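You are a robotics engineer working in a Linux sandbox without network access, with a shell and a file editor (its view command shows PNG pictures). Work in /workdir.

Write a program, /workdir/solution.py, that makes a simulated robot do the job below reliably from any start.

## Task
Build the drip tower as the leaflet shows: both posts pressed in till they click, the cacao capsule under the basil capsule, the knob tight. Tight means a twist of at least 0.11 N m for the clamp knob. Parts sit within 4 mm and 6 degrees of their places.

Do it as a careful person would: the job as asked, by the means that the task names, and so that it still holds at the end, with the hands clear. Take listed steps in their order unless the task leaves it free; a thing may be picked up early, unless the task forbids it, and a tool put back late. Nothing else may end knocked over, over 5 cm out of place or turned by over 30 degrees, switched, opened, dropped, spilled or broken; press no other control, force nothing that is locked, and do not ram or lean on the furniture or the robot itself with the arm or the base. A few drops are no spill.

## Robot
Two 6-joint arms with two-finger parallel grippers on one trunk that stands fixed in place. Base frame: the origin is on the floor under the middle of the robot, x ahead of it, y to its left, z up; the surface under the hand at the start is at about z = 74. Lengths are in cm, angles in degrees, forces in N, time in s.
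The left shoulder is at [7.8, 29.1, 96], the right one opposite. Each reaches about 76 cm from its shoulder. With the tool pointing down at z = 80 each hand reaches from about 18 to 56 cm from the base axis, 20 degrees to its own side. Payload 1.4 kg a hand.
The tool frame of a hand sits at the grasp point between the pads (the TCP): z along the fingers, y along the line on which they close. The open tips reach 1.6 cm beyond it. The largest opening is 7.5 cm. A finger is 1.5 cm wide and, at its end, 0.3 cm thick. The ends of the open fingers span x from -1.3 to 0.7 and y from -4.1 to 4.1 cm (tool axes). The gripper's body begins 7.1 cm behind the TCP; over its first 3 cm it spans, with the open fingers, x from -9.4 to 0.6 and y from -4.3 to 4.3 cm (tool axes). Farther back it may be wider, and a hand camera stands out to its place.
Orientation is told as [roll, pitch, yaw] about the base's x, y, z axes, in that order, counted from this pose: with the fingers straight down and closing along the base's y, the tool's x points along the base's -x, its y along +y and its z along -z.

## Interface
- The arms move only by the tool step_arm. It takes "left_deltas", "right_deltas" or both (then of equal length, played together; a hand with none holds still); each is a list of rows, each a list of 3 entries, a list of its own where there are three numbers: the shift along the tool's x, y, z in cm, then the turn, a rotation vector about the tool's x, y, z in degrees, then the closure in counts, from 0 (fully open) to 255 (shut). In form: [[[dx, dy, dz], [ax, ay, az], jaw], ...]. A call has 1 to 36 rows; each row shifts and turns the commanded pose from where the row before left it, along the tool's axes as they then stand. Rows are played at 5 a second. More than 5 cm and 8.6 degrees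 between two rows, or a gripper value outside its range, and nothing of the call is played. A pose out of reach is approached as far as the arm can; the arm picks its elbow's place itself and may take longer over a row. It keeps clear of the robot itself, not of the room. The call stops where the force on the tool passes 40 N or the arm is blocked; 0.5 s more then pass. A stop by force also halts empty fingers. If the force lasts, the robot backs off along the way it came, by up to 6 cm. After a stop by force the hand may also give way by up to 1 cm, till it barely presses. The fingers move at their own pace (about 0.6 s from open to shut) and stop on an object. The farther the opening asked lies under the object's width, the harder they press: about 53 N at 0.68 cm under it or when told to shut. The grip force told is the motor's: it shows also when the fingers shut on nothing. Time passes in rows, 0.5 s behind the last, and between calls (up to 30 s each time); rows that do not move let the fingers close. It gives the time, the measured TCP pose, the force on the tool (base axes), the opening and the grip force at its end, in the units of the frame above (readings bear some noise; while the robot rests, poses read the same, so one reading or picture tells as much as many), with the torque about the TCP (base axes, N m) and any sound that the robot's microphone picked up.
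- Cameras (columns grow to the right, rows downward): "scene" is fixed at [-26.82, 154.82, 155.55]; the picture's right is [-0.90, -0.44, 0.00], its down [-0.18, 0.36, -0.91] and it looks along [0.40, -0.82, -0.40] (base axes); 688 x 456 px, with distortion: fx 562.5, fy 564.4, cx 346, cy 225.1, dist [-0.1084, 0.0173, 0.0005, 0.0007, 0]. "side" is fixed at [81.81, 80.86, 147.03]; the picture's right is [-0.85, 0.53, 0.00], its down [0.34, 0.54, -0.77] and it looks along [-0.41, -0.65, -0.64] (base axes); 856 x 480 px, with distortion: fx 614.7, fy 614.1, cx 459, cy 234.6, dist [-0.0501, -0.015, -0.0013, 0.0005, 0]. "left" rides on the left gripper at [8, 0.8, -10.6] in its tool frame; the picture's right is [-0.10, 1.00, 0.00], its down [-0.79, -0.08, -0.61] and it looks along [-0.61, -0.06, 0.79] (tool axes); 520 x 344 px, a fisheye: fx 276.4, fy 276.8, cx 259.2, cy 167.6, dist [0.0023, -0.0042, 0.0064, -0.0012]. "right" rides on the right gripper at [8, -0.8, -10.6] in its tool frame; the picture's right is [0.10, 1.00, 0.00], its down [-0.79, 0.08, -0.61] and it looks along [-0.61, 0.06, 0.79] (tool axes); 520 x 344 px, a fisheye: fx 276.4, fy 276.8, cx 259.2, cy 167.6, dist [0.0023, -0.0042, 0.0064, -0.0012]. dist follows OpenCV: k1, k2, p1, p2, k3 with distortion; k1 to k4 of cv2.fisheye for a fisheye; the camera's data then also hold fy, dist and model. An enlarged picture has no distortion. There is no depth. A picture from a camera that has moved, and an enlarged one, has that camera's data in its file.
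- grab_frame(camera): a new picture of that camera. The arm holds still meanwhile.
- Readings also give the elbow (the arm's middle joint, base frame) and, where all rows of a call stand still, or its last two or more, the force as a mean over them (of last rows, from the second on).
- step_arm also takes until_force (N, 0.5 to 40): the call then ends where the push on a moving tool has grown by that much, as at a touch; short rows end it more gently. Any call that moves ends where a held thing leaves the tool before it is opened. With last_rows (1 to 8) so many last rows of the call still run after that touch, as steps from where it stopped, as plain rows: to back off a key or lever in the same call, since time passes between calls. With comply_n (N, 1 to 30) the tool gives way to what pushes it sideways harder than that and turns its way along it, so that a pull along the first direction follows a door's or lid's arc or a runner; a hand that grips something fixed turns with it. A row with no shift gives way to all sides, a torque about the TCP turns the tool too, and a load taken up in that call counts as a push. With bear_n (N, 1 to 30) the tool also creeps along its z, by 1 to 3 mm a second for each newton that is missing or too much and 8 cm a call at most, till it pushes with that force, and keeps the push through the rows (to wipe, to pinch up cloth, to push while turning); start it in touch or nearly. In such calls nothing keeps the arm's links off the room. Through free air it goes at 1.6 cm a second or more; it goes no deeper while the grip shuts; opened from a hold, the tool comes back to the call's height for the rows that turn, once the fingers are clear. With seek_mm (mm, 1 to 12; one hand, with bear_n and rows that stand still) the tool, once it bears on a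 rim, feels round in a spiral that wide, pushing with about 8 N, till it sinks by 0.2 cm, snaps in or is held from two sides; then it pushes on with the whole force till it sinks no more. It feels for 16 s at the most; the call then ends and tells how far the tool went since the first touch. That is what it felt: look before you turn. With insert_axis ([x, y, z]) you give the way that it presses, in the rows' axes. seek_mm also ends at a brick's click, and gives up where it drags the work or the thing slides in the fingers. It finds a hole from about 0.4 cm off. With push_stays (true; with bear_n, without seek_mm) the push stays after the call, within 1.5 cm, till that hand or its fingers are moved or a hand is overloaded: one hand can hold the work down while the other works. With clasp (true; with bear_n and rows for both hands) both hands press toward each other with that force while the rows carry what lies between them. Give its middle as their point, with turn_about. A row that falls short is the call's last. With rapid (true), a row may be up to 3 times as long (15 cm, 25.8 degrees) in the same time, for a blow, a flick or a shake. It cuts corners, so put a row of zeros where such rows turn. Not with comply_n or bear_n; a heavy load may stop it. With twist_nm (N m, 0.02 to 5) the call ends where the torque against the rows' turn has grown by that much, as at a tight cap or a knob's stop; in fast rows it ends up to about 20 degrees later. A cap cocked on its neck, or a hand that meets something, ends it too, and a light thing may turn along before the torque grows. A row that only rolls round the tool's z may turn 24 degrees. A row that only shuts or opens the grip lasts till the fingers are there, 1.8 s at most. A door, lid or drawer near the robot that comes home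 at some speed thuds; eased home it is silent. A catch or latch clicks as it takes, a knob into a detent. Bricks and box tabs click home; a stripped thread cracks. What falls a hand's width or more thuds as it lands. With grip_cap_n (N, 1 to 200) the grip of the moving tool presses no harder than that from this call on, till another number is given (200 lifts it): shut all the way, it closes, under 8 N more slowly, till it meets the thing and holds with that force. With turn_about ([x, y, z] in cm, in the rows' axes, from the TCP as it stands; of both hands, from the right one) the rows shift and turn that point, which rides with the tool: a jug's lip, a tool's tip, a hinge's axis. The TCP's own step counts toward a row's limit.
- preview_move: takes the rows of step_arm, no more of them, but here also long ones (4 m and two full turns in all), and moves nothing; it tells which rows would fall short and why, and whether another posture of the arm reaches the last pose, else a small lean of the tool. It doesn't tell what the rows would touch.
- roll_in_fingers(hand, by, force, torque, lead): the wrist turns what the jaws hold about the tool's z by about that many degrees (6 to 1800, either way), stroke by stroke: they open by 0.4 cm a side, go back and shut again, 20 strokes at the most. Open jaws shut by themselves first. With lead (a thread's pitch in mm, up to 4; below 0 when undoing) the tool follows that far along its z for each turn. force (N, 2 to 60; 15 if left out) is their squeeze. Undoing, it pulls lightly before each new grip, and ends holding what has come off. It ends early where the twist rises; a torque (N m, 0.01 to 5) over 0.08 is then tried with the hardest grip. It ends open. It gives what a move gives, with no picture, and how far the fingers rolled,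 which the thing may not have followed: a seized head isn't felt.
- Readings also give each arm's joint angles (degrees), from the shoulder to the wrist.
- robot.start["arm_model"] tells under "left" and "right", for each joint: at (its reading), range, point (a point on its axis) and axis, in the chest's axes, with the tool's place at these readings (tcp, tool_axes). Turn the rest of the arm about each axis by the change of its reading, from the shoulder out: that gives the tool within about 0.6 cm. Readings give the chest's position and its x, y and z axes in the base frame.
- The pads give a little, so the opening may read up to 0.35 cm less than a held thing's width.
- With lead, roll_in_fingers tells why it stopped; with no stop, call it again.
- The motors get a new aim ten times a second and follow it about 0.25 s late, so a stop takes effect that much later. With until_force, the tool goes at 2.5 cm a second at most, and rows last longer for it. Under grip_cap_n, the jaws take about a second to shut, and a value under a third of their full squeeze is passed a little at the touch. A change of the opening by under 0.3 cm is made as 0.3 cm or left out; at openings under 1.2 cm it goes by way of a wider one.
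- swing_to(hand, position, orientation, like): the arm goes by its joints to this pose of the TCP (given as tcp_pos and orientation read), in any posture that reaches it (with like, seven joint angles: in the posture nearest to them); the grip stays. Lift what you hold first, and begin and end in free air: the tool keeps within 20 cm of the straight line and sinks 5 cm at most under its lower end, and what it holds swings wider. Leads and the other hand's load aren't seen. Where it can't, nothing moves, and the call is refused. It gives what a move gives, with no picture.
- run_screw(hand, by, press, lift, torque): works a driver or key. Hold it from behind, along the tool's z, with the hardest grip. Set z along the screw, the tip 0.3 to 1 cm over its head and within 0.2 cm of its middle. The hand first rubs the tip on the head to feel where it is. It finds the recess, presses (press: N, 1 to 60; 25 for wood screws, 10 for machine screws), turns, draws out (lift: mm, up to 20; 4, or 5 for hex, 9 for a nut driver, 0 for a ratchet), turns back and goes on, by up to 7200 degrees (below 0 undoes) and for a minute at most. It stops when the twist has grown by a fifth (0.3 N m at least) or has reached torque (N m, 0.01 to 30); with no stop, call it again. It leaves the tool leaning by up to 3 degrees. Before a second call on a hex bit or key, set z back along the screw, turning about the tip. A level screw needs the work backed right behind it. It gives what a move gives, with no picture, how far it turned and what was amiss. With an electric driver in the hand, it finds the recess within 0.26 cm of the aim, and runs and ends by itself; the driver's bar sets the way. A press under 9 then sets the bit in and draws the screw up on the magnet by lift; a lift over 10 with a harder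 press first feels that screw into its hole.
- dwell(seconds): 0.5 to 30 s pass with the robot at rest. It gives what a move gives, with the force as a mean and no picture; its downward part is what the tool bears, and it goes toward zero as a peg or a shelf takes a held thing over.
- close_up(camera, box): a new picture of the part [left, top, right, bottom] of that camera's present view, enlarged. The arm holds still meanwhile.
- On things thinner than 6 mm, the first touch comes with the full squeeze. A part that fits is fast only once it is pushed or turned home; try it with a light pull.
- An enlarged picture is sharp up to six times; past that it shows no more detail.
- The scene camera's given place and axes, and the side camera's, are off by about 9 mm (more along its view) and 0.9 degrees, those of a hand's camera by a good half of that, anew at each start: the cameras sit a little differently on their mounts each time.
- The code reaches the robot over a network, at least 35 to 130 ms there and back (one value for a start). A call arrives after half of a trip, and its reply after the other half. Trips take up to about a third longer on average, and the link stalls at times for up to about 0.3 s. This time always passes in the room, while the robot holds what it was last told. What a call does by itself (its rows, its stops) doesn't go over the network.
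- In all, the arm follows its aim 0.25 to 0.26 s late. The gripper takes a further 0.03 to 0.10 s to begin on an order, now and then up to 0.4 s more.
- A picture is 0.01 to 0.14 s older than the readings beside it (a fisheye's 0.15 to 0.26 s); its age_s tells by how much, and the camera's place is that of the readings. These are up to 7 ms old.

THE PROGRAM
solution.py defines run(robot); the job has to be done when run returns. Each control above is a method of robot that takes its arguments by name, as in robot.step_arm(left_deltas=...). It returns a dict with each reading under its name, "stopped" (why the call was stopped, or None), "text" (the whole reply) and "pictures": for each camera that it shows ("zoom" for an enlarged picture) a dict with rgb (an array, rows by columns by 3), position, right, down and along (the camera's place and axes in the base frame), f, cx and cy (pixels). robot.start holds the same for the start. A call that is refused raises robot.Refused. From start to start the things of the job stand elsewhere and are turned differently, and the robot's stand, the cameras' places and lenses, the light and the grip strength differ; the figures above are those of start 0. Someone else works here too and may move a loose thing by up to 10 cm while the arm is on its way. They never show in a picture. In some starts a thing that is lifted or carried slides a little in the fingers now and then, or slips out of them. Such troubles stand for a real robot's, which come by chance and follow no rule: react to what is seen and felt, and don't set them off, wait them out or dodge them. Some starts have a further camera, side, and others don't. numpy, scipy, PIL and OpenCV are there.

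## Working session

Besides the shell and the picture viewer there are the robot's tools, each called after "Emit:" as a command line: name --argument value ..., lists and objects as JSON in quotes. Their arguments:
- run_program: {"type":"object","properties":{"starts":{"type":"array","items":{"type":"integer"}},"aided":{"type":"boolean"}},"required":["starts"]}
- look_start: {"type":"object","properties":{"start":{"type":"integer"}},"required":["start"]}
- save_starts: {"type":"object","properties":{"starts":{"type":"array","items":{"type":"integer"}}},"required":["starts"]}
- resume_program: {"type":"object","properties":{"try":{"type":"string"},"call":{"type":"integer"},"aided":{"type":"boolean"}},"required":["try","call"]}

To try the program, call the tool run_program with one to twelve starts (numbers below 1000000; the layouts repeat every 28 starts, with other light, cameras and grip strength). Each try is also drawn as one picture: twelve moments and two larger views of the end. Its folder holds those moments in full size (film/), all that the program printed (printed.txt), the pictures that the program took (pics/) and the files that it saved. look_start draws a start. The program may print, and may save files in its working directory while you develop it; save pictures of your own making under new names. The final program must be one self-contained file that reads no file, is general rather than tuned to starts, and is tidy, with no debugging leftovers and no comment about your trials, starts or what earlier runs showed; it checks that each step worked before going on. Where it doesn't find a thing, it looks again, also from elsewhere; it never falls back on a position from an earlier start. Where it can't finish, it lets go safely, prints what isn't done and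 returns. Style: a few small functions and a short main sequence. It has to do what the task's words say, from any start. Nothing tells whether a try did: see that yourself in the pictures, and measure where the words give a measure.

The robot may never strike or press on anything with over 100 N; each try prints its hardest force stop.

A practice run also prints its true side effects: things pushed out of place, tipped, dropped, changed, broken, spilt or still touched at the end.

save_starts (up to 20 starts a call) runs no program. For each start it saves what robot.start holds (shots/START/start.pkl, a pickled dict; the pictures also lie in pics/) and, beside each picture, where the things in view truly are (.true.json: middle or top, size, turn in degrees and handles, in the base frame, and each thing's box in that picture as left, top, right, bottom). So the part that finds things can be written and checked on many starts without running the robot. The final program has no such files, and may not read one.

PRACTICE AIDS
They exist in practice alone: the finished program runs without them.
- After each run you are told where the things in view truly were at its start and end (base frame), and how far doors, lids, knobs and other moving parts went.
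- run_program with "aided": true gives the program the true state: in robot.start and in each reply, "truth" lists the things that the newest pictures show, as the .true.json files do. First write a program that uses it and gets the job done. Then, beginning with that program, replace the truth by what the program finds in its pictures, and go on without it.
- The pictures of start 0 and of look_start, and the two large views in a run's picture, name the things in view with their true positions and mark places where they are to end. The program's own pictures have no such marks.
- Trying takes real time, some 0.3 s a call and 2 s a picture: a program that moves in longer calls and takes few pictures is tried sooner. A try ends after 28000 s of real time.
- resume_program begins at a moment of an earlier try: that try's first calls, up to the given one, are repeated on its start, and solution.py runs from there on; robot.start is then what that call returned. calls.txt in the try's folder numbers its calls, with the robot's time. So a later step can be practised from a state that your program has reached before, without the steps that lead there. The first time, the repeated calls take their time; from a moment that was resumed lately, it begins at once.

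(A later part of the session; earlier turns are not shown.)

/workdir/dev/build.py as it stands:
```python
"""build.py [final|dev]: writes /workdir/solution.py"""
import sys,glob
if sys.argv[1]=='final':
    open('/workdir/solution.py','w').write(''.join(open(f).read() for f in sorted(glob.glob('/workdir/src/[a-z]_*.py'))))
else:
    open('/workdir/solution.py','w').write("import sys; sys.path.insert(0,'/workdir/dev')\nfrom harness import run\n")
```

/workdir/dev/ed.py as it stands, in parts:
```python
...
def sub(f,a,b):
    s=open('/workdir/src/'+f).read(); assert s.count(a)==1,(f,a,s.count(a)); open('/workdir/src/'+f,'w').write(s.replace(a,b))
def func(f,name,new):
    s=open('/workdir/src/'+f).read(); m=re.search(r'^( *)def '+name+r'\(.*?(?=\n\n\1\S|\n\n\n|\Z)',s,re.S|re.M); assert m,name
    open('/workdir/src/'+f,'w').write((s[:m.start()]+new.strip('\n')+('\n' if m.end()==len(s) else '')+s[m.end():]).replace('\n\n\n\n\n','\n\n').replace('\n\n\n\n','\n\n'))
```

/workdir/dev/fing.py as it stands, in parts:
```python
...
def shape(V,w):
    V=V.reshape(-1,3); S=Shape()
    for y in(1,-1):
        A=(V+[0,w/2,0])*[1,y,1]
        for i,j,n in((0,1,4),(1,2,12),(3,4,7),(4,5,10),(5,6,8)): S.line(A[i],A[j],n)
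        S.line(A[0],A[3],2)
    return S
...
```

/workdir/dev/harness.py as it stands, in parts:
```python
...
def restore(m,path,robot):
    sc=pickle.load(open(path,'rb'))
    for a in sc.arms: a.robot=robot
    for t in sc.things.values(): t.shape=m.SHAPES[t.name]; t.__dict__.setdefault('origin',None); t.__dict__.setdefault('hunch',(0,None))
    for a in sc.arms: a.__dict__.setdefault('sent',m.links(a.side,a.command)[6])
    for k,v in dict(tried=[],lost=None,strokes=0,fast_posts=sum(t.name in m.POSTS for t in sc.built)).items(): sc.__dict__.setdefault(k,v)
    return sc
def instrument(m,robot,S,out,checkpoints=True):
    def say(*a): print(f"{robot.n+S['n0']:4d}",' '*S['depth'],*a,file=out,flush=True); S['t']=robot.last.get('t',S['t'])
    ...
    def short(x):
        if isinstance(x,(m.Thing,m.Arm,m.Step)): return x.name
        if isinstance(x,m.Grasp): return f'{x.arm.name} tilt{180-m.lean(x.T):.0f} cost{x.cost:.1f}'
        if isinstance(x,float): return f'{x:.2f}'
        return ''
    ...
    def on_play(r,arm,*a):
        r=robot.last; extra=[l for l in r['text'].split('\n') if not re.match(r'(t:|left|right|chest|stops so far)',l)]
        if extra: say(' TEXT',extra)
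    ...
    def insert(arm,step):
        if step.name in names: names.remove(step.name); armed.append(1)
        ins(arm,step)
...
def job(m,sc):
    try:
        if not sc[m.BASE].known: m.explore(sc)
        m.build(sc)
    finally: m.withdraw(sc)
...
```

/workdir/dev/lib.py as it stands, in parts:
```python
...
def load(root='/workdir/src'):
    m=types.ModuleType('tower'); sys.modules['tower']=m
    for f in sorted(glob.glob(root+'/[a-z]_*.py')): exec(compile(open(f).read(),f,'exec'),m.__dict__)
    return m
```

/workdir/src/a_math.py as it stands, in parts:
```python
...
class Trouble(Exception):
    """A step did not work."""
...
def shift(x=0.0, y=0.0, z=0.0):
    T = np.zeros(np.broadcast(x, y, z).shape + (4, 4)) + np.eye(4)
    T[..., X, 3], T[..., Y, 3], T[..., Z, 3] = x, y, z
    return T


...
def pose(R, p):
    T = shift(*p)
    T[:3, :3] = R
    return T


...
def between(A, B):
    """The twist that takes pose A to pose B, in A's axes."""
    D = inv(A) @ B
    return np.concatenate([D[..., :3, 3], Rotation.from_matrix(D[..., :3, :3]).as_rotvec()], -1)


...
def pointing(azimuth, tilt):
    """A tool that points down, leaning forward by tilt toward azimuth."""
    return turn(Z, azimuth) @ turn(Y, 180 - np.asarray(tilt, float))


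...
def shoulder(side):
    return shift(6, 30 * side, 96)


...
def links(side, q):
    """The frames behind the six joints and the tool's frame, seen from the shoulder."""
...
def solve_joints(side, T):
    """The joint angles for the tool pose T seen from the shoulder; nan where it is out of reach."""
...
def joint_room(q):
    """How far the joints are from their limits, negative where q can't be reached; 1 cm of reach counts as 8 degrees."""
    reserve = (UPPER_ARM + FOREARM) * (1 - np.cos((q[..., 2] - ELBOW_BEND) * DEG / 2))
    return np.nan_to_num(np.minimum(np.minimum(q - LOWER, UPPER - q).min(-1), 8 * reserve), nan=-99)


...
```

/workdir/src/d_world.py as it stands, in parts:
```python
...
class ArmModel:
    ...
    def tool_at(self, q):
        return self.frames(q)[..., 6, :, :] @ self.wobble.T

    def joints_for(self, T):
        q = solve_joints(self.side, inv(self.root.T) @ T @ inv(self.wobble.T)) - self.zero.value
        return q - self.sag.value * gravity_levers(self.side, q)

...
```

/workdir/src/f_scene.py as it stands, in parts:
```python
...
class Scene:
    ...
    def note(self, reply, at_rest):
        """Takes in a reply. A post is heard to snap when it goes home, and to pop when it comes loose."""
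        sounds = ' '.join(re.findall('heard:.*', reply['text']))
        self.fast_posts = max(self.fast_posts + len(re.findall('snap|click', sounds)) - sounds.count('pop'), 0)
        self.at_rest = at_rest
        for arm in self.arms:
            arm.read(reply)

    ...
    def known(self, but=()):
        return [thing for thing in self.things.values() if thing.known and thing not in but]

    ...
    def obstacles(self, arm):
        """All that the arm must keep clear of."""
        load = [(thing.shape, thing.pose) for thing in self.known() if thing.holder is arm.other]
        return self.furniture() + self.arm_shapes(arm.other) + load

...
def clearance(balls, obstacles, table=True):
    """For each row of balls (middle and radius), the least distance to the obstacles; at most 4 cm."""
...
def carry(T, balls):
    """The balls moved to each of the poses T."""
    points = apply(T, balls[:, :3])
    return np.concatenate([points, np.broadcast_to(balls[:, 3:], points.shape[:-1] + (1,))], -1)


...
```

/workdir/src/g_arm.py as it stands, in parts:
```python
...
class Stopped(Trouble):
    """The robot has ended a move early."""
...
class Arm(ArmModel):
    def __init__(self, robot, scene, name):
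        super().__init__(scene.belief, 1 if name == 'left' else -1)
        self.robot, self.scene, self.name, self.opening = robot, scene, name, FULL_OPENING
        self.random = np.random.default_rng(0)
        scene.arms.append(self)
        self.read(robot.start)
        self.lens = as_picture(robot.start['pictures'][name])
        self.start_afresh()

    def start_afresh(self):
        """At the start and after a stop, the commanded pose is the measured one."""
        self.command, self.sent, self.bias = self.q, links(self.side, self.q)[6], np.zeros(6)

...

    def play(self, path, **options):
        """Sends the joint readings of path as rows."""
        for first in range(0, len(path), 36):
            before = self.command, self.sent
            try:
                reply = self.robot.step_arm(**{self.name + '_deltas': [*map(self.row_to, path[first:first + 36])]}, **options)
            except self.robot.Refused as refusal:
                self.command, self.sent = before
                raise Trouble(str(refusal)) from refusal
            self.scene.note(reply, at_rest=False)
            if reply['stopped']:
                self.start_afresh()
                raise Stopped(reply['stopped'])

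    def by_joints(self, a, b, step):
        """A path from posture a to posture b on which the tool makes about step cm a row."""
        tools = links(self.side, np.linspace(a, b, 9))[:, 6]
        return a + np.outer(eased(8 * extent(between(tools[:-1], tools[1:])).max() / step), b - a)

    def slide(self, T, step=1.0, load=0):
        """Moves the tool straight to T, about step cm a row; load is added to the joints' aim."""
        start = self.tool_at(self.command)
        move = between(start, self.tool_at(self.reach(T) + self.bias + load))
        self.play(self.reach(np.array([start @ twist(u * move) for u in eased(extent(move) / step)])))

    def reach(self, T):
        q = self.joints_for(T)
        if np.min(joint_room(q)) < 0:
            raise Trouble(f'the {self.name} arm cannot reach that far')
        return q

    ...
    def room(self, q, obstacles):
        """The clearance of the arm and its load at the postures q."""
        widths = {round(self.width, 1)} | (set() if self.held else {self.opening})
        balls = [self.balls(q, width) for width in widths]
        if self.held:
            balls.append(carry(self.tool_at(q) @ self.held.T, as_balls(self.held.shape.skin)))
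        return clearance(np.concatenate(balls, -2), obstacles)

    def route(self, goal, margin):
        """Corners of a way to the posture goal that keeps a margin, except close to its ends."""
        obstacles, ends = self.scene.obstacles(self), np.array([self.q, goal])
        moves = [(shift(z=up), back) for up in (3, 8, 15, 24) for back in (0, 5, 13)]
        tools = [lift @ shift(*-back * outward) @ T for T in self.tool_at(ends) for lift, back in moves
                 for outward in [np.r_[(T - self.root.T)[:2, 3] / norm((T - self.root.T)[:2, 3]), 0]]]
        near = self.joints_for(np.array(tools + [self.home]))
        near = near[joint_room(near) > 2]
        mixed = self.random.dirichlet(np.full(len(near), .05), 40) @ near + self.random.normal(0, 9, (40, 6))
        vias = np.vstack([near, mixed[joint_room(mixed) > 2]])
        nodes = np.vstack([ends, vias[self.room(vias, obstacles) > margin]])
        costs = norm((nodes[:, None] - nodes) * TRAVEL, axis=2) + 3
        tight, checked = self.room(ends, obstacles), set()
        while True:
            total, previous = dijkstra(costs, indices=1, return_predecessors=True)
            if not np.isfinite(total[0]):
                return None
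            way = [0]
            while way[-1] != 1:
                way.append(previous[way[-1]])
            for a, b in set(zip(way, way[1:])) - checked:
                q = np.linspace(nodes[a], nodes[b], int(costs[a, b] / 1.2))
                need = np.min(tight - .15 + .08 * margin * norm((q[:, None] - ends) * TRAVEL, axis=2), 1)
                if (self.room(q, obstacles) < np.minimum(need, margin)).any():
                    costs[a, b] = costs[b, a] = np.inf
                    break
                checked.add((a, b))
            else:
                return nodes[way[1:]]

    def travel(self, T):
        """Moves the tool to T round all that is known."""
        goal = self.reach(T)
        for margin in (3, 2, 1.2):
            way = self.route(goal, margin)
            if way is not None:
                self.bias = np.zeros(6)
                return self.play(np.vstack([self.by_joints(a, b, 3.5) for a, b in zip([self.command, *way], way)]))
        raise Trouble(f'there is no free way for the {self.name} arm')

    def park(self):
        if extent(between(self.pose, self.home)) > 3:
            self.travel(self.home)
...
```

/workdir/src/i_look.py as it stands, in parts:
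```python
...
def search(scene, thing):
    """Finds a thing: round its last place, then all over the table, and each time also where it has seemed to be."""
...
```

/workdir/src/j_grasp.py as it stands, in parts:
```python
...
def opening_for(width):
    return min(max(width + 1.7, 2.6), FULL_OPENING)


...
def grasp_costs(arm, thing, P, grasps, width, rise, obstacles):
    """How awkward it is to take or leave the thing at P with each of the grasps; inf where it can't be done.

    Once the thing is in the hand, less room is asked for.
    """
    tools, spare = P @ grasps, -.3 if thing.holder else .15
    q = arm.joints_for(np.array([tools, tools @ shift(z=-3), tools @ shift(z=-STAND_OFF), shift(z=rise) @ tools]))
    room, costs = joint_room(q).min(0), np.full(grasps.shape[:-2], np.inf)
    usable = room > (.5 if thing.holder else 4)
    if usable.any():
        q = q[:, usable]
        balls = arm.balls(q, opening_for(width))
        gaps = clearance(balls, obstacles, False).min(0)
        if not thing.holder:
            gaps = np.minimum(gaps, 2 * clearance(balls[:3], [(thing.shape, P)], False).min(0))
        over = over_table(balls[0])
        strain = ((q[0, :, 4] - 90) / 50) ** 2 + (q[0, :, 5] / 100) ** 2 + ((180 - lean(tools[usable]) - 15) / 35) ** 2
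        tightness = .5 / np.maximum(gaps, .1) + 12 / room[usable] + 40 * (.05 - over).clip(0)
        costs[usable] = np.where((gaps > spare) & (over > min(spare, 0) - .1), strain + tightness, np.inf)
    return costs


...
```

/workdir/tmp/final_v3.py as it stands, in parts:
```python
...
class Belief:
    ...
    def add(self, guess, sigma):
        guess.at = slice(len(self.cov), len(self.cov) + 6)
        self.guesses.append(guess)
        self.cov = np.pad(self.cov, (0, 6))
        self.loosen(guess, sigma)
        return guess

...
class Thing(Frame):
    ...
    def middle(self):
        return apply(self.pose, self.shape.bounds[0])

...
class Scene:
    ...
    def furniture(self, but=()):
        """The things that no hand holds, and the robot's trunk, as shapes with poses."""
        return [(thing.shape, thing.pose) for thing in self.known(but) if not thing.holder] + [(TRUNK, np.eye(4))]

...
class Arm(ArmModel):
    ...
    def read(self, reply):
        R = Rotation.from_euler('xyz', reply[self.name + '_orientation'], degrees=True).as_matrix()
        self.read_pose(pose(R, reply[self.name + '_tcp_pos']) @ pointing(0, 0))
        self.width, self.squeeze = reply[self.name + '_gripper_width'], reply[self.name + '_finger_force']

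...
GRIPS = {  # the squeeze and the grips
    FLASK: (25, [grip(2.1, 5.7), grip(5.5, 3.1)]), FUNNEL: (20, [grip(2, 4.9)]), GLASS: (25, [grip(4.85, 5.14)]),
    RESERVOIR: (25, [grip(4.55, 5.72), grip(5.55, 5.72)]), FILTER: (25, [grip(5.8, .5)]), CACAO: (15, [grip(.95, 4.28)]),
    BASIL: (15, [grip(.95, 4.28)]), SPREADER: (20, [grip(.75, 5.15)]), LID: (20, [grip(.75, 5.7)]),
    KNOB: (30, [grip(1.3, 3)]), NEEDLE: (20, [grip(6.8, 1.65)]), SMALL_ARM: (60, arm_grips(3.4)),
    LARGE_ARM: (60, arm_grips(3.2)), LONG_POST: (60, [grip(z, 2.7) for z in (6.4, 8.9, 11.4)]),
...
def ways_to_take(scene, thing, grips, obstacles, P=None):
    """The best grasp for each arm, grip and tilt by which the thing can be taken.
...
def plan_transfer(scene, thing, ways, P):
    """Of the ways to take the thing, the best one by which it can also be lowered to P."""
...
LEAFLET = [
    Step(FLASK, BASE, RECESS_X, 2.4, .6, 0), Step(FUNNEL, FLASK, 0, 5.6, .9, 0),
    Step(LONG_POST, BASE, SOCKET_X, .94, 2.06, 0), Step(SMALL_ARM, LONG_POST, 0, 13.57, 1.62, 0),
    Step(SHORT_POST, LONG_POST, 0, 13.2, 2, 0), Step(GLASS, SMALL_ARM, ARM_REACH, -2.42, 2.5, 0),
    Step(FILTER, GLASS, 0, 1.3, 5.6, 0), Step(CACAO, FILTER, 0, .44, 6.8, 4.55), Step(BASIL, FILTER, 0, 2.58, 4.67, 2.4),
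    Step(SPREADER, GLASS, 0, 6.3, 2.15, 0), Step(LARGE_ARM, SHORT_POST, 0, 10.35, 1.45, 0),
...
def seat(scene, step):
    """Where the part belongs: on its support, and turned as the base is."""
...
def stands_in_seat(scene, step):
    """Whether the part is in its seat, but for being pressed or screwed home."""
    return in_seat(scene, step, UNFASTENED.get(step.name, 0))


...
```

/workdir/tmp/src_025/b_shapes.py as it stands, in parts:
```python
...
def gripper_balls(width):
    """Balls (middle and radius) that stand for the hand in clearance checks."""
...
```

```bash
cd /workdir/dev; export OMP_NUM_THREADS=1 OPENBLAS_NUM_THREADS=1; cat > t53.py <<'E'
import lib,pickle,numpy as np
from scipy.spatial.transform import Rotation
np.set_printoptions(precision=2,suppress=True,linewidth=200)
m=lib.load('/workdir/src')
out,allq=pickle.load(open('/workdir/tmp/short.pkl','rb'))
res=[]
for s,p,o,w,bad,run,i in allq:
    if p[0]>34 or p[2]>104: continue
    side=1 if s=='left' else -1
    T=m.pose(Rotation.from_euler('xyz',o,degrees=True).as_matrix(),p)@m.pointing(0,0)
    q=m.solve_joints(side,m.inv(m.shoulder(side))@T)
    if not np.isfinite(q).all(): continue
    F=m.shoulder(side)@m.links(side,q)
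    B=np.concatenate([m.carry(F[6],m.gripper_balls(w)),m.carry(F[2],m.FOREARM_BALLS),m.carry(F[3],m.MOTOR_BALL)])
    g=m.clearance(B[:,None],[(m.TRUNK,np.eye(4))],False)
    if g.min()<2.5 or bad: res.append((g.min(),bad,run[14:],i,s,B[g.argmin()],g.argmin()-len(B)))
res.sort(key=lambda r:r[0])
seen=set()
for r in res:
    if (r[2],r[1]) in seen: continue
    seen.add((r[2],r[1])); print(f'{r[0]:.2f}',*r[1:])
E
python t53.py | head -50; cat lib.py
```

```text
-1.04 False 043_start164 714 left [17.96  2.37 86.76  2.5 ] -7
-0.96 True 043_start164 709 left [18.04  2.42 86.75  2.5 ] -7
-0.87 False 021_start12 777 left [18.13 34.11 87.17  2.5 ] -7
-0.79 True 021_start12 780 left [18.21 34.13 87.11  2.5 ] -7
-0.72 False 028_start52 737 left [18.28  1.91 85.71  2.5 ] -7
-0.67 False 021_start17 1367 right [ 18.33 -39.18  87.74   2.5 ] -7
-0.21 False 021_start9 126 left [18.3   9.2  88.29  2.5 ] -7
-0.03 False 023_start28 1130 left [18.97 33.07 86.84  2.5 ] -7
0.23 False 030_start6 220 left [18.18 31.08 88.73  2.5 ] -7
0.44 False 026_start63 1631 right [18.   -0.09 88.94  2.5 ] -7
0.46 False 041_start5 160 left [19.46 33.23 88.6   2.5 ] -7
0.49 False 030_start5 159 left [19.49 33.26 88.42  2.5 ] -7
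0.50 False 032_start145 164 left [19.5  28.73 88.57  2.5 ] -7
0.54 False 028_start61 159 left [19.54 33.43 87.57  2.5 ] -7
0.56 False 026_start44 532 left [17.06 39.7  86.2   0.  ] -72
0.79 False 041_start12 985 right [ 15.99  -2.31 104.61   4.2 ] -6
0.80 False 032_start17 164 right [17.3   9.6  84.17  0.  ] -72
0.81 False 029_start119 790 right [ 19.81 -23.2   87.07   2.5 ] -7
0.83 False 014_start1 68 right [ 13.85  -3.96 103.33   2.5 ] -7
0.84 False 029_start68 982 right [ 16.04  -2.28 104.53   4.2 ] -6
0.86 False 033_start17 166 right [17.36  9.57 84.2   0.  ] -72
0.86 False 030_start17 164 right [17.36  9.55 84.16  0.  ] -72
0.87 False 032_start12 1042 right [ 16.07  -2.31 104.59   4.2 ] -6
0.89 False 023_start40 1001 right [ 16.09  -2.28 104.51   4.2 ] -6
0.90 False 022_start14 693 right [ 17.4  -36.06  84.2    0.  ] -32
0.90 False 041_start16 593 left [18.16 38.92 89.    2.1 ] -19
0.91 False 032_start16 640 left [18.23 38.88 89.01  2.1 ] -19
0.94 False 025_start22 431 left [16.87 29.43 89.44  2.5 ] -7
1.09 False 021_start29 488 left [20.09 27.5  88.43  2.5 ] -7
1.10 False 025_start26 504 left [17.77 29.21 89.6   2.5 ] -7
1.15 False 029_start65 126 left [20.02  9.2  89.65  2.5 ] -7
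1.34 False 023_start37 127 left [20.34  9.18 89.68  2.5 ] -7
1.36 False 041_start3 98 right [17.86 -3.25 83.67  0.  ] -72
1.40 False 018_start1 196 left [20.4  27.61 88.58  2.5 ] -7
1.41 False 025_start27 1384 right [ 15.93  -2.76 105.61   4.2 ] -6
1.41 False 029_start70 105 right [ 20.41 -15.53  88.58   2.5 ] -7
1.43 False 023_start31 646 right [17.93 -3.33 83.64  0.  ] -72
1.44 False 026_start27 897 right [ 15.97  -2.77 105.64   4.2 ] -6
1.49 False 028_start42 656 right [ 17.99 -36.89  81.92   0.  ] -32
1.51 False 033_start26 195 left [19.24 27.53 90.01  2.5 ] -7
1.65 False 023_start33 282 left [19.25 30.59 90.15  2.5 ] -7
1.73 False 030_start3 139 right [20.33 18.13 89.22  2.1 ] -19
1.73 False 041_start158 623 left [20.73 35.52 86.82  2.5 ] -7
1.74 False 030_start18 690 left [20.74 35.5  86.9   2.5 ] -7
1.82 False 032_start10 613 left [20.82 42.78 82.85  2.5 ] -7
1.83 False 032_start15 190 left [20.83 28.7  89.91  2.5 ] -7
1.87 False 033_start3 137 right [20.47 18.02 89.44  2.1 ] -19
2.00 False 029_start75 735 right [21.   15.41 88.16  2.5 ] -7
2.06 False 033_start15 190 left [21.06 28.72 90.    2.5 ] -7
2.10 False 021_start32 699 left [ 17.3    2.92 105.09   4.2 ] -6
"""dev: load the src modules into one namespace (file names kept for tracebacks)"""
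import glob, sys, types, os
def load(root='/workdir/src'):
    m=types.ModuleType('tower'); sys.modules['tower']=m
    for f in sorted(glob.glob(root+'/[a-z]_*.py')): exec(compile(open(f).read(),f,'exec'),m.__dict__)
    return m
```

```bash
cd /workdir/dev; export OMP_NUM_THREADS=1 OPENBLAS_NUM_THREADS=1; cat > t54.py <<'E'
import lib,harness,numpy as np,sys,time
m=lib.load('/workdir/src')
sc=harness.restore(m,'/workdir/runs/043_start163/ck_727_1091.8.pkl',None)
a=sc.arms[1]; goal=a.reach(a.home); print(a.q,goal,a.room(np.array([a.q,goal]),sc.obstacles(a)))
for name,obs in [(t.name,[(t.shape,t.pose)]) for t in sc.known()]+[('trunk',[(m.TRUNK,np.eye(4))])]:
    r=a.room(a.q[None],obs)
    if r<3.9: print(name,r)
for margin in (3,2,1.2):
    t=time.time(); ws=[a.route(goal,margin) for _ in range(12)]
    print(margin,[None if w is None else len(w) for w in ws],(time.time()-t)/12)
for w in ws:
    if w is not None: print(w, a.tool_at(w)[:,:3,3]); break
for up in (3,8,15,24):
    q=a.joints_for(m.shift(z=up)@a.pose); print(up,q,m.joint_room(q),a.room(q[None],sc.obstacles(a)))
E
python t54.py; cat ed.py; grep -n "\.route(\|\.travel(" ../src/*.py | wc -l
```

```text
[ 44.48  76.85  26.49  77.14  43.82 -85.08] [-36.16  -3.87  99.55  67.51  88.51  -7.09] [1.16 4.  ]
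tower base [2.97]
stem filter [3.33]
long post [1.41]
short post [1.16]
small ring arm [3.53]
large ring arm [3.09]
3 [None, None, None, None, None, None, None, None, None, None, None, None] 0.3520302971204122
2 [None, 3, None, None, None, None, None, 3, None, 3, None, None] 0.39922910928726196
1.2 [3, None, 3, 2, 3, 2, None, None, 3, 2, None, 4] 0.5677600900332133
[[ 50.76  52.5   62.19  66.56  47.99 -84.23]
 [ 44.76  19.07  69.86  56.73  32.05 -86.8 ]
 [-36.16  -3.87  99.55  67.51  88.51  -7.09]] [[ 30.34  12.27  84.59]
 [ 30.92  11.67 111.37]
 [ 30.   -47.   102.  ]]
3 [nan nan nan nan nan nan] -99.0 [nan]
8 [nan nan nan nan nan nan] -99.0 [nan]
15 [nan nan nan nan nan nan] -99.0 [nan]
24 [nan nan nan nan nan nan] -99.0 [nan]
import re
def sub(f,a,b):
    s=open('/workdir/src/'+f).read(); assert s.count(a)==1,(f,a,s.count(a)); open('/workdir/src/'+f,'w').write(s.replace(a,b))
def func(f,name,new):
    s=open('/workdir/src/'+f).read(); m=re.search(r'^( *)def '+name+r'\(.*?(?=\n\n\1\S|\n\n\n|\Z)',s,re.S|re.M); assert m,name
    open('/workdir/src/'+f,'w').write((s[:m.start()]+new.strip('\n')+('\n' if m.end()==len(s) else '')+s[m.end():]).replace('\n\n\n\n\n','\n\n').replace('\n\n\n\n','\n\n'))
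11
```

```bash
cd /workdir/dev; export OMP_NUM_THREADS=1 OPENBLAS_NUM_THREADS=1; cp -r ../src ../tmp/src_v3; python - <<'E'
from ed import *
sub('g_arm.py',"""        self.random = np.random.default_rng(0)
""","""        self.random, self.trail, self.adrift = np.random.default_rng(0), np.empty((0, 6)), False
""")
func('g_arm.py','play','''
    def play(self, path, **options):
        """Sends the joint readings of path as rows."""
        for first in range(0, len(path), 36):
            before = self.command, self.sent
            try:
                reply = self.robot.step_arm(**{self.name + '_deltas': [*map(self.row_to, path[first:first + 36])]}, **options)
            except self.robot.Refused as refusal:
                self.command, self.sent = before
                raise Trouble(str(refusal)) from refusal
            self.scene.note(reply, at_rest=False)
            shortfall = re.search('.* out of reach.*', reply['text'])
            if reply['stopped'] or shortfall:
                self.start_afresh()
                self.adrift = not reply['stopped']
                raise Stopped(reply['stopped'] or shortfall[0])

    def anchor(self):
        """Once a row has fallen short, the commanded pose is only roughly known. A swing sets it outright."""
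        T = shoulder(self.side) @ self.sent @ inv(pointing(0, 0))
        orientation = Rotation.from_matrix(T[:3, :3]).as_euler('xyz', degrees=True)
        with suppress(self.robot.Refused):
            reply = self.robot.swing_to(hand=self.name, position=T[:3, 3].tolist(), orientation=orientation.tolist(),
                                        like=np.insert(self.command, 2, 0).tolist())
            self.scene.note(reply, at_rest=False)
            self.adrift = False
''')
sub('g_arm.py','''    def route(self, goal, margin):
        """Corners of a way to the posture goal that keeps a margin, except close to its ends."""
        obstacles, ends = self.scene.obstacles(self), np.array([self.q, goal])
        moves''','''    def body_room(self, q, width):
        """The hand's room to where the robot, which goes by its readings, would hold it off the trunk."""
        balls = carry(shoulder(self.side) @ links(self.side, q)[..., 6, :, :], gripper_balls(width))
        return clearance(balls, [(TRUNK, np.eye(4))], False) + .4

    def vias(self, ends, extra):
        """Postures to go by: over and behind the ends, and between those; so many extra ones round the ends and the trail."""
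        moves''')
sub('g_arm.py','''        vias = np.vstack([near, mixed[joint_room(mixed) > 2]])
        nodes =''','''        strewn = self.random.choice(np.vstack([ends, ends, self.trail]), extra) + self.random.normal(0, 12, (extra, 6))
        vias = np.vstack([near, mixed, self.trail[:extra], strewn])
        return vias[joint_room(vias) > 2]

    def route(self, goal, margin, extra):
        """Corners of a way to the posture goal that keeps a margin, except close to its ends."""
        obstacles, ends = self.scene.obstacles(self), np.array([self.q, goal])
        vias = self.vias(ends, extra)
        nodes =''')
func('g_arm.py','travel','''
    def travel(self, T):
        """Moves the tool to T round all that is known."""
        goal = self.reach(T)
        for margin, extra in (3, 0), (2, 0), (2, 60), (1.2, 60), (1.2, 150):
            way = self.route(goal, margin, extra)
            if way is not None:
                self.bias, self.trail = np.zeros(6), np.vstack([self.q, way])
                self.play(np.vstack([self.by_joints(a, b, 3.5) for a, b in zip([self.command, *way], way)]))
                return self.anchor() if self.adrift else None
        raise Trouble(f'there is no free way for the {self.name} arm')
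''')
sub('j_grasp.py',"""        gaps = clearance(balls, obstacles, False).min(0)
""","""        gaps = np.minimum(clearance(balls, obstacles, False), arm.body_room(q, opening_for(width))).min(0)
""")
E
sed -i "s/    for a in sc.arms: a.__dict__.setdefault('sent',m.links(a.side,a.command)\[6\])/    for a in sc.arms: a.__dict__.setdefault('sent',m.links(a.side,a.command)[6]); a.__dict__.setdefault('trail',np.empty((0,6))); a.__dict__.setdefault('adrift',False)/" harness.py
sed -i "s/if not re.match(r'(t:|left|right|chest|stops so far)',l)\]/if 'out of reach' in l or not re.match(r'(t:|left|right|chest|stops so far)',l)]/" harness.py
cat > t54.py <<'E'
import lib,harness,numpy as np,sys,time
m=lib.load('/workdir/src')
sc=harness.restore(m,'/workdir/runs/043_start163/ck_727_1091.8.pkl',None)
a=sc.arms[1]; goal=a.reach(a.home)
for d in (0,.6,.6):
    for t in sc.tower: t.T=m.shift(-d*.7,d*.7)@t.T
    print(a.room(np.array([a.q,goal]),sc.obstacles(a)))
    for margin,extra in (2,60),(1.2,0),(1.2,60),(1.2,150):
        t=time.time(); ws=[a.route(goal,margin,extra) for _ in range(8)]
        print(margin,extra,[None if w is None else len(w) for w in ws],round((time.time()-t)/8,1),flush=True)
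E
timeout 500 python t54.py; grep -n "route(" ../src/*.py *.py | grep -v t54
```

```text
[1.16 4.  ]
2 60 [4, 3, None, 3, 3, 2, None, 3] 2.1
1.2 0 [None, None, 3, None, None, None, 2, None] 0.4
1.2 60 [2, 3, None, 2, 3, 2, 2, 4] 1.4
1.2 150 [3, 3, 3, 4, None, 3, 3, 3] 4.1
[0.68 4.  ]
2 60 [4, None, 2, 3, 2, None, 2, None] 1.2
1.2 0 [2, None, None, None, None, None, None, 3] 0.5
1.2 60 [None, 3, 2, 3, 3, 3, 3, 3] 1.6
1.2 150 [3, None, 3, 3, 4, 2, 3, 3] 3.0
[0.2 4. ]
2 60 [None, None, 3, None, 3, 4, 3, 3] 1.5
1.2 0 [None, None, 2, 2, None, 2, None, 3] 0.7
1.2 60 [None, 3, 2, 2, 3, None, 3, 3] 1.5
1.2 150 [3, 2, 2, 2, 3, 2, 3, 3] 1.1
../src/g_arm.py:194:    def route(self, goal, margin, extra):
../src/g_arm.py:222:            way = self.route(goal, margin, extra)
```

```bash
cd /workdir/dev; cat > x_short.py <<'E'
import harness
room=m.Arm.body_room; m.Arm.body_room=lambda s,q,w:np.full(q.shape[:-1],9.)
anchor=m.Arm.anchor
def told(a):
    m.Arm.body_room=room
    lag=lambda:m.between(m.links(a.side,a.q)[6],a.sent)*[1,1,1,57,57,57]
    m.say('before anchor',lag()); anchor(a); m.say('after anchor',a.adrift,lag(),robot.last['text'])
m.Arm.anchor=told
m.LEAFLET[:]=m.LEAFLET[:13]
harness.job(m,sc)
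E
echo '{"truth":1,"extra":"x_short.py"}' > cfg.json; cat ../solution.py
```

```text
import sys; sys.path.insert(0,'/workdir/dev')
from harness import run
```

Emit:
resume_program --try "043_start164" --call 704 --aided true

```text
start 164: the program ran to its end; ended at 1619 s after 218 calls; force stops 0; side effects: none; picture: runs/044_start164/film.png
truly, at the start (base frame, cm): tower base middle [51.1, 11.5, 75.5], turned 92.0 degrees; small flask middle [28.4, 18.1, 77.2], turned -41.0 degrees; drip funnel middle [51.0, 33.8, 79.1], turned -96.0 degrees; small ring arm middle [32.9, -31.5, 74.8], turned -144.0 degrees; large ring arm middle [33.3, 3.2, 74.8], turned -68.0 degrees; infusion glass middle [58.9, 35.2, 77.4], turned -88.0 degrees; stem filter middle [34.3, 27.8, 77.6], turned -143.0 degrees; cacao capsule middle [60.8, -10.4, 75.1], turned -124.0 degrees; basil capsule middle [61.4, -20.5, 75.1], turned -35.0 degrees; drip spreader middle [30.0, 41.7, 74.8], turned 41.0 degrees; rum reservoir middle [45.8, 59.1, 77.7], turned 68.0 degrees; reservoir lid middle [72.3, 38.1, 74.8], turned -88.0 degrees; valve needle middle [53.2, -17.6, 78.5], turned -90.0 degrees; long post middle [53.2, -4.5, 84.0], turned -90.0 degrees; short post middle [53.2, -11.0, 83.0], turned -90.0 degrees; clamp knob middle [23.7, -11.4, 75.3], turned 14.0 degrees
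truly, at the end (base frame, cm): tower base middle [36.5, -1.1, 75.5], turned 175.0 degrees; small flask middle [33.1, -0.8, 79.6], turned -61.0 degrees; drip funnel middle [33.1, -0.8, 83.5], turned -154.0 degrees; small ring arm middle [36.2, -1.1, 89.3], turned 175.0 degrees; large ring arm middle [36.1, -1.0, 99.3], turned 175.0 degrees; infusion glass middle [32.9, -0.7, 89.5], turned -152.0 degrees; stem filter middle [32.8, -0.7, 91.0], turned -179.0 degrees; cacao capsule middle [32.8, -0.7, 88.9], turned -99.0 degrees; basil capsule middle [32.8, -0.6, 91.0], turned 4.0 degrees; drip spreader middle [32.9, -0.7, 93.1], turned -54.0 degrees; rum reservoir middle [33.0, -0.7, 100.0], turned -12.0 degrees; reservoir lid middle [72.3, 38.1, 74.8], turned -88.0 degrees; valve needle middle [53.2, -17.6, 78.5], turned -90.0 degrees; long post middle [41.4, -1.5, 82.5], turned -95.0 degrees; short post middle [41.4, -1.5, 94.7], turned -95.0 degrees; clamp knob middle [41.4, -1.5, 101.4], turned -55.0 degrees
clamp knob: left hand out of reach, approached as far as the arm can: row 3 (row 3: the arm would meet the robot's body; short by 0.4 cm and 0.0 degrees)
finished
13 built; calls 218 wall 1130 cpu 13 MB 184
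```

```bash
cd /workdir/dev; grep -A22 "before anchor" ../runs/044_start164/log.txt | cut -c1-200; ./lg 044_start164 700 770 | grep -v -E "push|wiggle"
```

```text
 713    before anchor [-0.09  0.19  0.02 -0.14 -0.08 -0.17]
 714    after anchor False [-0.08  0.07  0.02 -0.16 -0.08  0.01] t: 1142.7
left_tcp_pos: [29.19, 47.96, 102.41]
left_orientation: [0.6, -23.0, 32.4]
left_wrist_force: [-2.5, -3.1, -2.7]
left_moment: [-0.02, 0.02, 0.07]
left_gripper_width: 4.71
left_finger_force: 0.0
left_joint angles: [-37.9, -6.3, 0.0, 101.0, 62.4, 88.5, -5.0]
left_elbow: [5.31, 29.4, 122.21]
right_tcp_pos: [29.31, -45.88, 101.76]
right_orientation: [0.6, -16.8, -27.3]
right_wrist_force: [1.1, -0.5, -0.4]
right_moment: [-0.03, 0.02, 0.02]
right_gripper_width: 3.39
right_finger_force: 0.1
right_joint angles: [-34.8, -3.1, 0.0, 98.5, 68.0, 87.2, -7.2]
right_elbow: [6.5, -30.3, 122.39]
chest position: [0.01, -0.0, 96.0]
chest axes: [[1.0, 0.0, 0.0], [0.0, 1.0, 0.0], [0.0, 0.0, 1.0]]
 717      look right knob:0.82/50
 720      look right knob:0.86/48 base:1.00/10
 727      look right knob:0.96/38
 704 advance clamp knob
 704 take clamp knob left tilt30 cost2.2
 708 look left knob:.86/51
 709 !! Stopped left hand out of reach, approached as far as the arm can: row 3 (row 3: the arm would meet the robot's body; short by .4 cm and .0 degrees)
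 709 clear_hands
 711 advance clamp knob
 711 take clamp knob right tilt35 cost3.1
 713 before anchor [-.09 .19 .02 -.14 -.08 -.17]
 714 after anchor False [-.08 .07 .02 -.16 -.08 .01] t: 1142.7
 717 look right knob:.82/50
 720 look right knob:.86/48 base:1.00/10
 727 look right knob:.96/38
 727 held w 3.08 f 26.0 [.01 .14 .11 .74 .04 -.05]
 727 insert right clamp knob
 730 line_up right clamp knob
 732 look left post:.87/34 knob:.92/29 arm:.86/101
 733 look right post:.89/36 knob:.96/38 arm:.88/88
 734 drop [.11 -.04 -.71] x 1 -> [-.01 -.03 .2]
 736 look left post:.95/24 knob:.91/28 arm:.87/97
 737 look right post:.95/25 knob:.95/39 arm:.86/78
 742 lowered to .07 [.12 -.09] true [41.4, -1.5, 102.1] yaw-36.0 tilt0 z[100.8, 103.4]
 742 let_go right
 747 look left post:1.01/19 knob:.83/50 arm:.88/93
 748 look right post:1.01/17 knob:.84/50 arm:.84/80
 748 seated clamp knob True [-.05 .02 .77] lean 1.6 yaw 135.2 z 100.86 true [41.4, -1.5, 102.1] yaw-36.0 tilt0 z[100.8, 103.4]
 749 advance clamp knob
 749 screw_tight clamp knob
 753 look left knob:.78/50 arm:.86/53
 756 look left knob:.85/47 arm:.90/42
 762 swing 74->-58 False [.13 -.01 -.19 -.56 -.1 .31] [.07, .21, .08] true [41.4, -1.5, 102.1] yaw-168.0 tilt0 z[100.8, 103.4]
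 768 swing 74->-58 False [-.02 -.02 -.09 -.83 -.29 .74] [.1, .24, .07] true [41.4, -1.5, 102.1] yaw61.0 tilt0 z[100.7, 103.4]
```

```bash
cd /workdir/dev; echo '{"truth":1}' > cfg.json; python build.py final; cd ..; awk 'length>130' solution.py | wc -l; python -c "import ast;ast.parse(open('solution.py').read())"; cp solution.py tmp/final_v4.py; diff tmp/final_v3.py solution.py; cd dev; export OMP_NUM_THREADS=1 OPENBLAS_NUM_THREADS=1; cat > t55.py <<'E'
# for checkpoints of whole runs: does the body limit take away the planned transfer of the next part?
import lib,harness,numpy as np,glob,sys
m=lib.load('/workdir/src'); room=m.Arm.body_room; n=0
for run in sorted(glob.glob('/workdir/runs/0[2-4]*'))[int(sys.argv[1])::2][::-1][:30]:
    done=set()
    for f in sorted(glob.glob(run+'/ck_*.pkl')):
        try: sc=harness.restore(m,f,None)
        except Exception: continue
        if len(sc.built)>=15 or len(sc.built) in done: continue
        done.add(len(sc.built)); st=m.LEAFLET[len(sc.built)]; th=sc[st.name]
        if not th.known or th.middle[0]>33 or not sc.built or m.stands_in_seat(sc,st): continue
        r=[]
        for fn in (lambda s,q,w:np.full(q.shape[:-1],9.),room):
            m.Arm.body_room=fn
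            w=m.ways_to_take(sc,th,m.GRIPS[st.name][1],sc.furniture([th])); g=m.plan_transfer(sc,th,w,m.seat(sc,st)@m.shift(z=st.release))
            r.append((len(w),g and (g.arm.name,round(g.cost,1))))
        n+=1
        if r[0][1]!=r[1][1] or not r[1][0]: print(run[14:],st.name,th.middle.round(1),r,flush=True)
print('checked',n)
E
(timeout 200 python t55.py 0 > ../tmp/a.txt 2>&1 & timeout 200 python t55.py 1 > ../tmp/b.txt 2>&1; wait); cat ../tmp/a.txt ../tmp/b.txt
```

```text
0
965c965
<         self.random = np.random.default_rng(0)
---
>         self.random, self.trail, self.adrift = np.random.default_rng(0), np.empty((0, 6)), False
1013c1013,1014
<             if reply['stopped']:
---
>             shortfall = re.search('.* out of reach.*', reply['text'])
>             if reply['stopped'] or shortfall:
1015c1016,1027
<                 raise Stopped(reply['stopped'])
---
>                 self.adrift = not reply['stopped']
>                 raise Stopped(reply['stopped'] or shortfall[0])
> 
>     def anchor(self):
>         """Once a row has fallen short, the commanded pose is only roughly known. A swing sets it outright."""
>         T = shoulder(self.side) @ self.sent @ inv(pointing(0, 0))
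>         orientation = Rotation.from_matrix(T[:3, :3]).as_euler('xyz', degrees=True)
>         with suppress(self.robot.Refused):
>             reply = self.robot.swing_to(hand=self.name, position=T[:3, 3].tolist(), orientation=orientation.tolist(),
>                                         like=np.insert(self.command, 2, 0).tolist())
>             self.scene.note(reply, at_rest=False)
>             self.adrift = False
1099,1101c1111,1117
<     def route(self, goal, margin):
<         """Corners of a way to the posture goal that keeps a margin, except close to its ends."""
<         obstacles, ends = self.scene.obstacles(self), np.array([self.q, goal])
---
>     def body_room(self, q, width):
>         """The hand's room to where the robot, which goes by its readings, would hold it off the trunk."""
>         balls = carry(shoulder(self.side) @ links(self.side, q)[..., 6, :, :], gripper_balls(width))
>         return clearance(balls, [(TRUNK, np.eye(4))], False) + .4
> 
>     def vias(self, ends, extra):
>         """Postures to go by: over and behind the ends, and between those; so many extra ones round the ends and the trail."""
1108c1124,1131
<         vias = np.vstack([near, mixed[joint_room(mixed) > 2]])
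---
>         strewn = self.random.choice(np.vstack([ends, ends, self.trail]), extra) + self.random.normal(0, 12, (extra, 6))
>         vias = np.vstack([near, mixed, self.trail[:extra], strewn])
>         return vias[joint_room(vias) > 2]
> 
>     def route(self, goal, margin, extra):
>         """Corners of a way to the posture goal that keeps a margin, except close to its ends."""
>         obstacles, ends = self.scene.obstacles(self), np.array([self.q, goal])
>         vias = self.vias(ends, extra)
1132,1133c1155,1156
<         for margin in (3, 2, 1.2):
<             way = self.route(goal, margin)
---
>         for margin, extra in (3, 0), (2, 0), (2, 60), (1.2, 60), (1.2, 150):
>             way = self.route(goal, margin, extra)
1135,1136c1158,1160
<                 self.bias = np.zeros(6)
<                 return self.play(np.vstack([self.by_joints(a, b, 3.5) for a, b in zip([self.command, *way], way)]))
---
>                 self.bias, self.trail = np.zeros(6), np.vstack([self.q, way])
>                 self.play(np.vstack([self.by_joints(a, b, 3.5) for a, b in zip([self.command, *way], way)]))
>                 return self.anchor() if self.adrift else None
1681c1705
<         gaps = clearance(balls, obstacles, False).min(0)
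---
>         gaps = np.minimum(clearance(balls, obstacles, False), arm.body_room(q, opening_for(width))).min(0)
043_start164 clamp knob [ 24.5 -11.7  75.3] [(24, ('left', 2.2)), (22, ('left', 2.3))]
checked 13
044_start164 clamp knob [ 24.5 -11.7  75.3] [(24, ('left', 2.2)), (22, ('left', 2.3))]
checked 12
```

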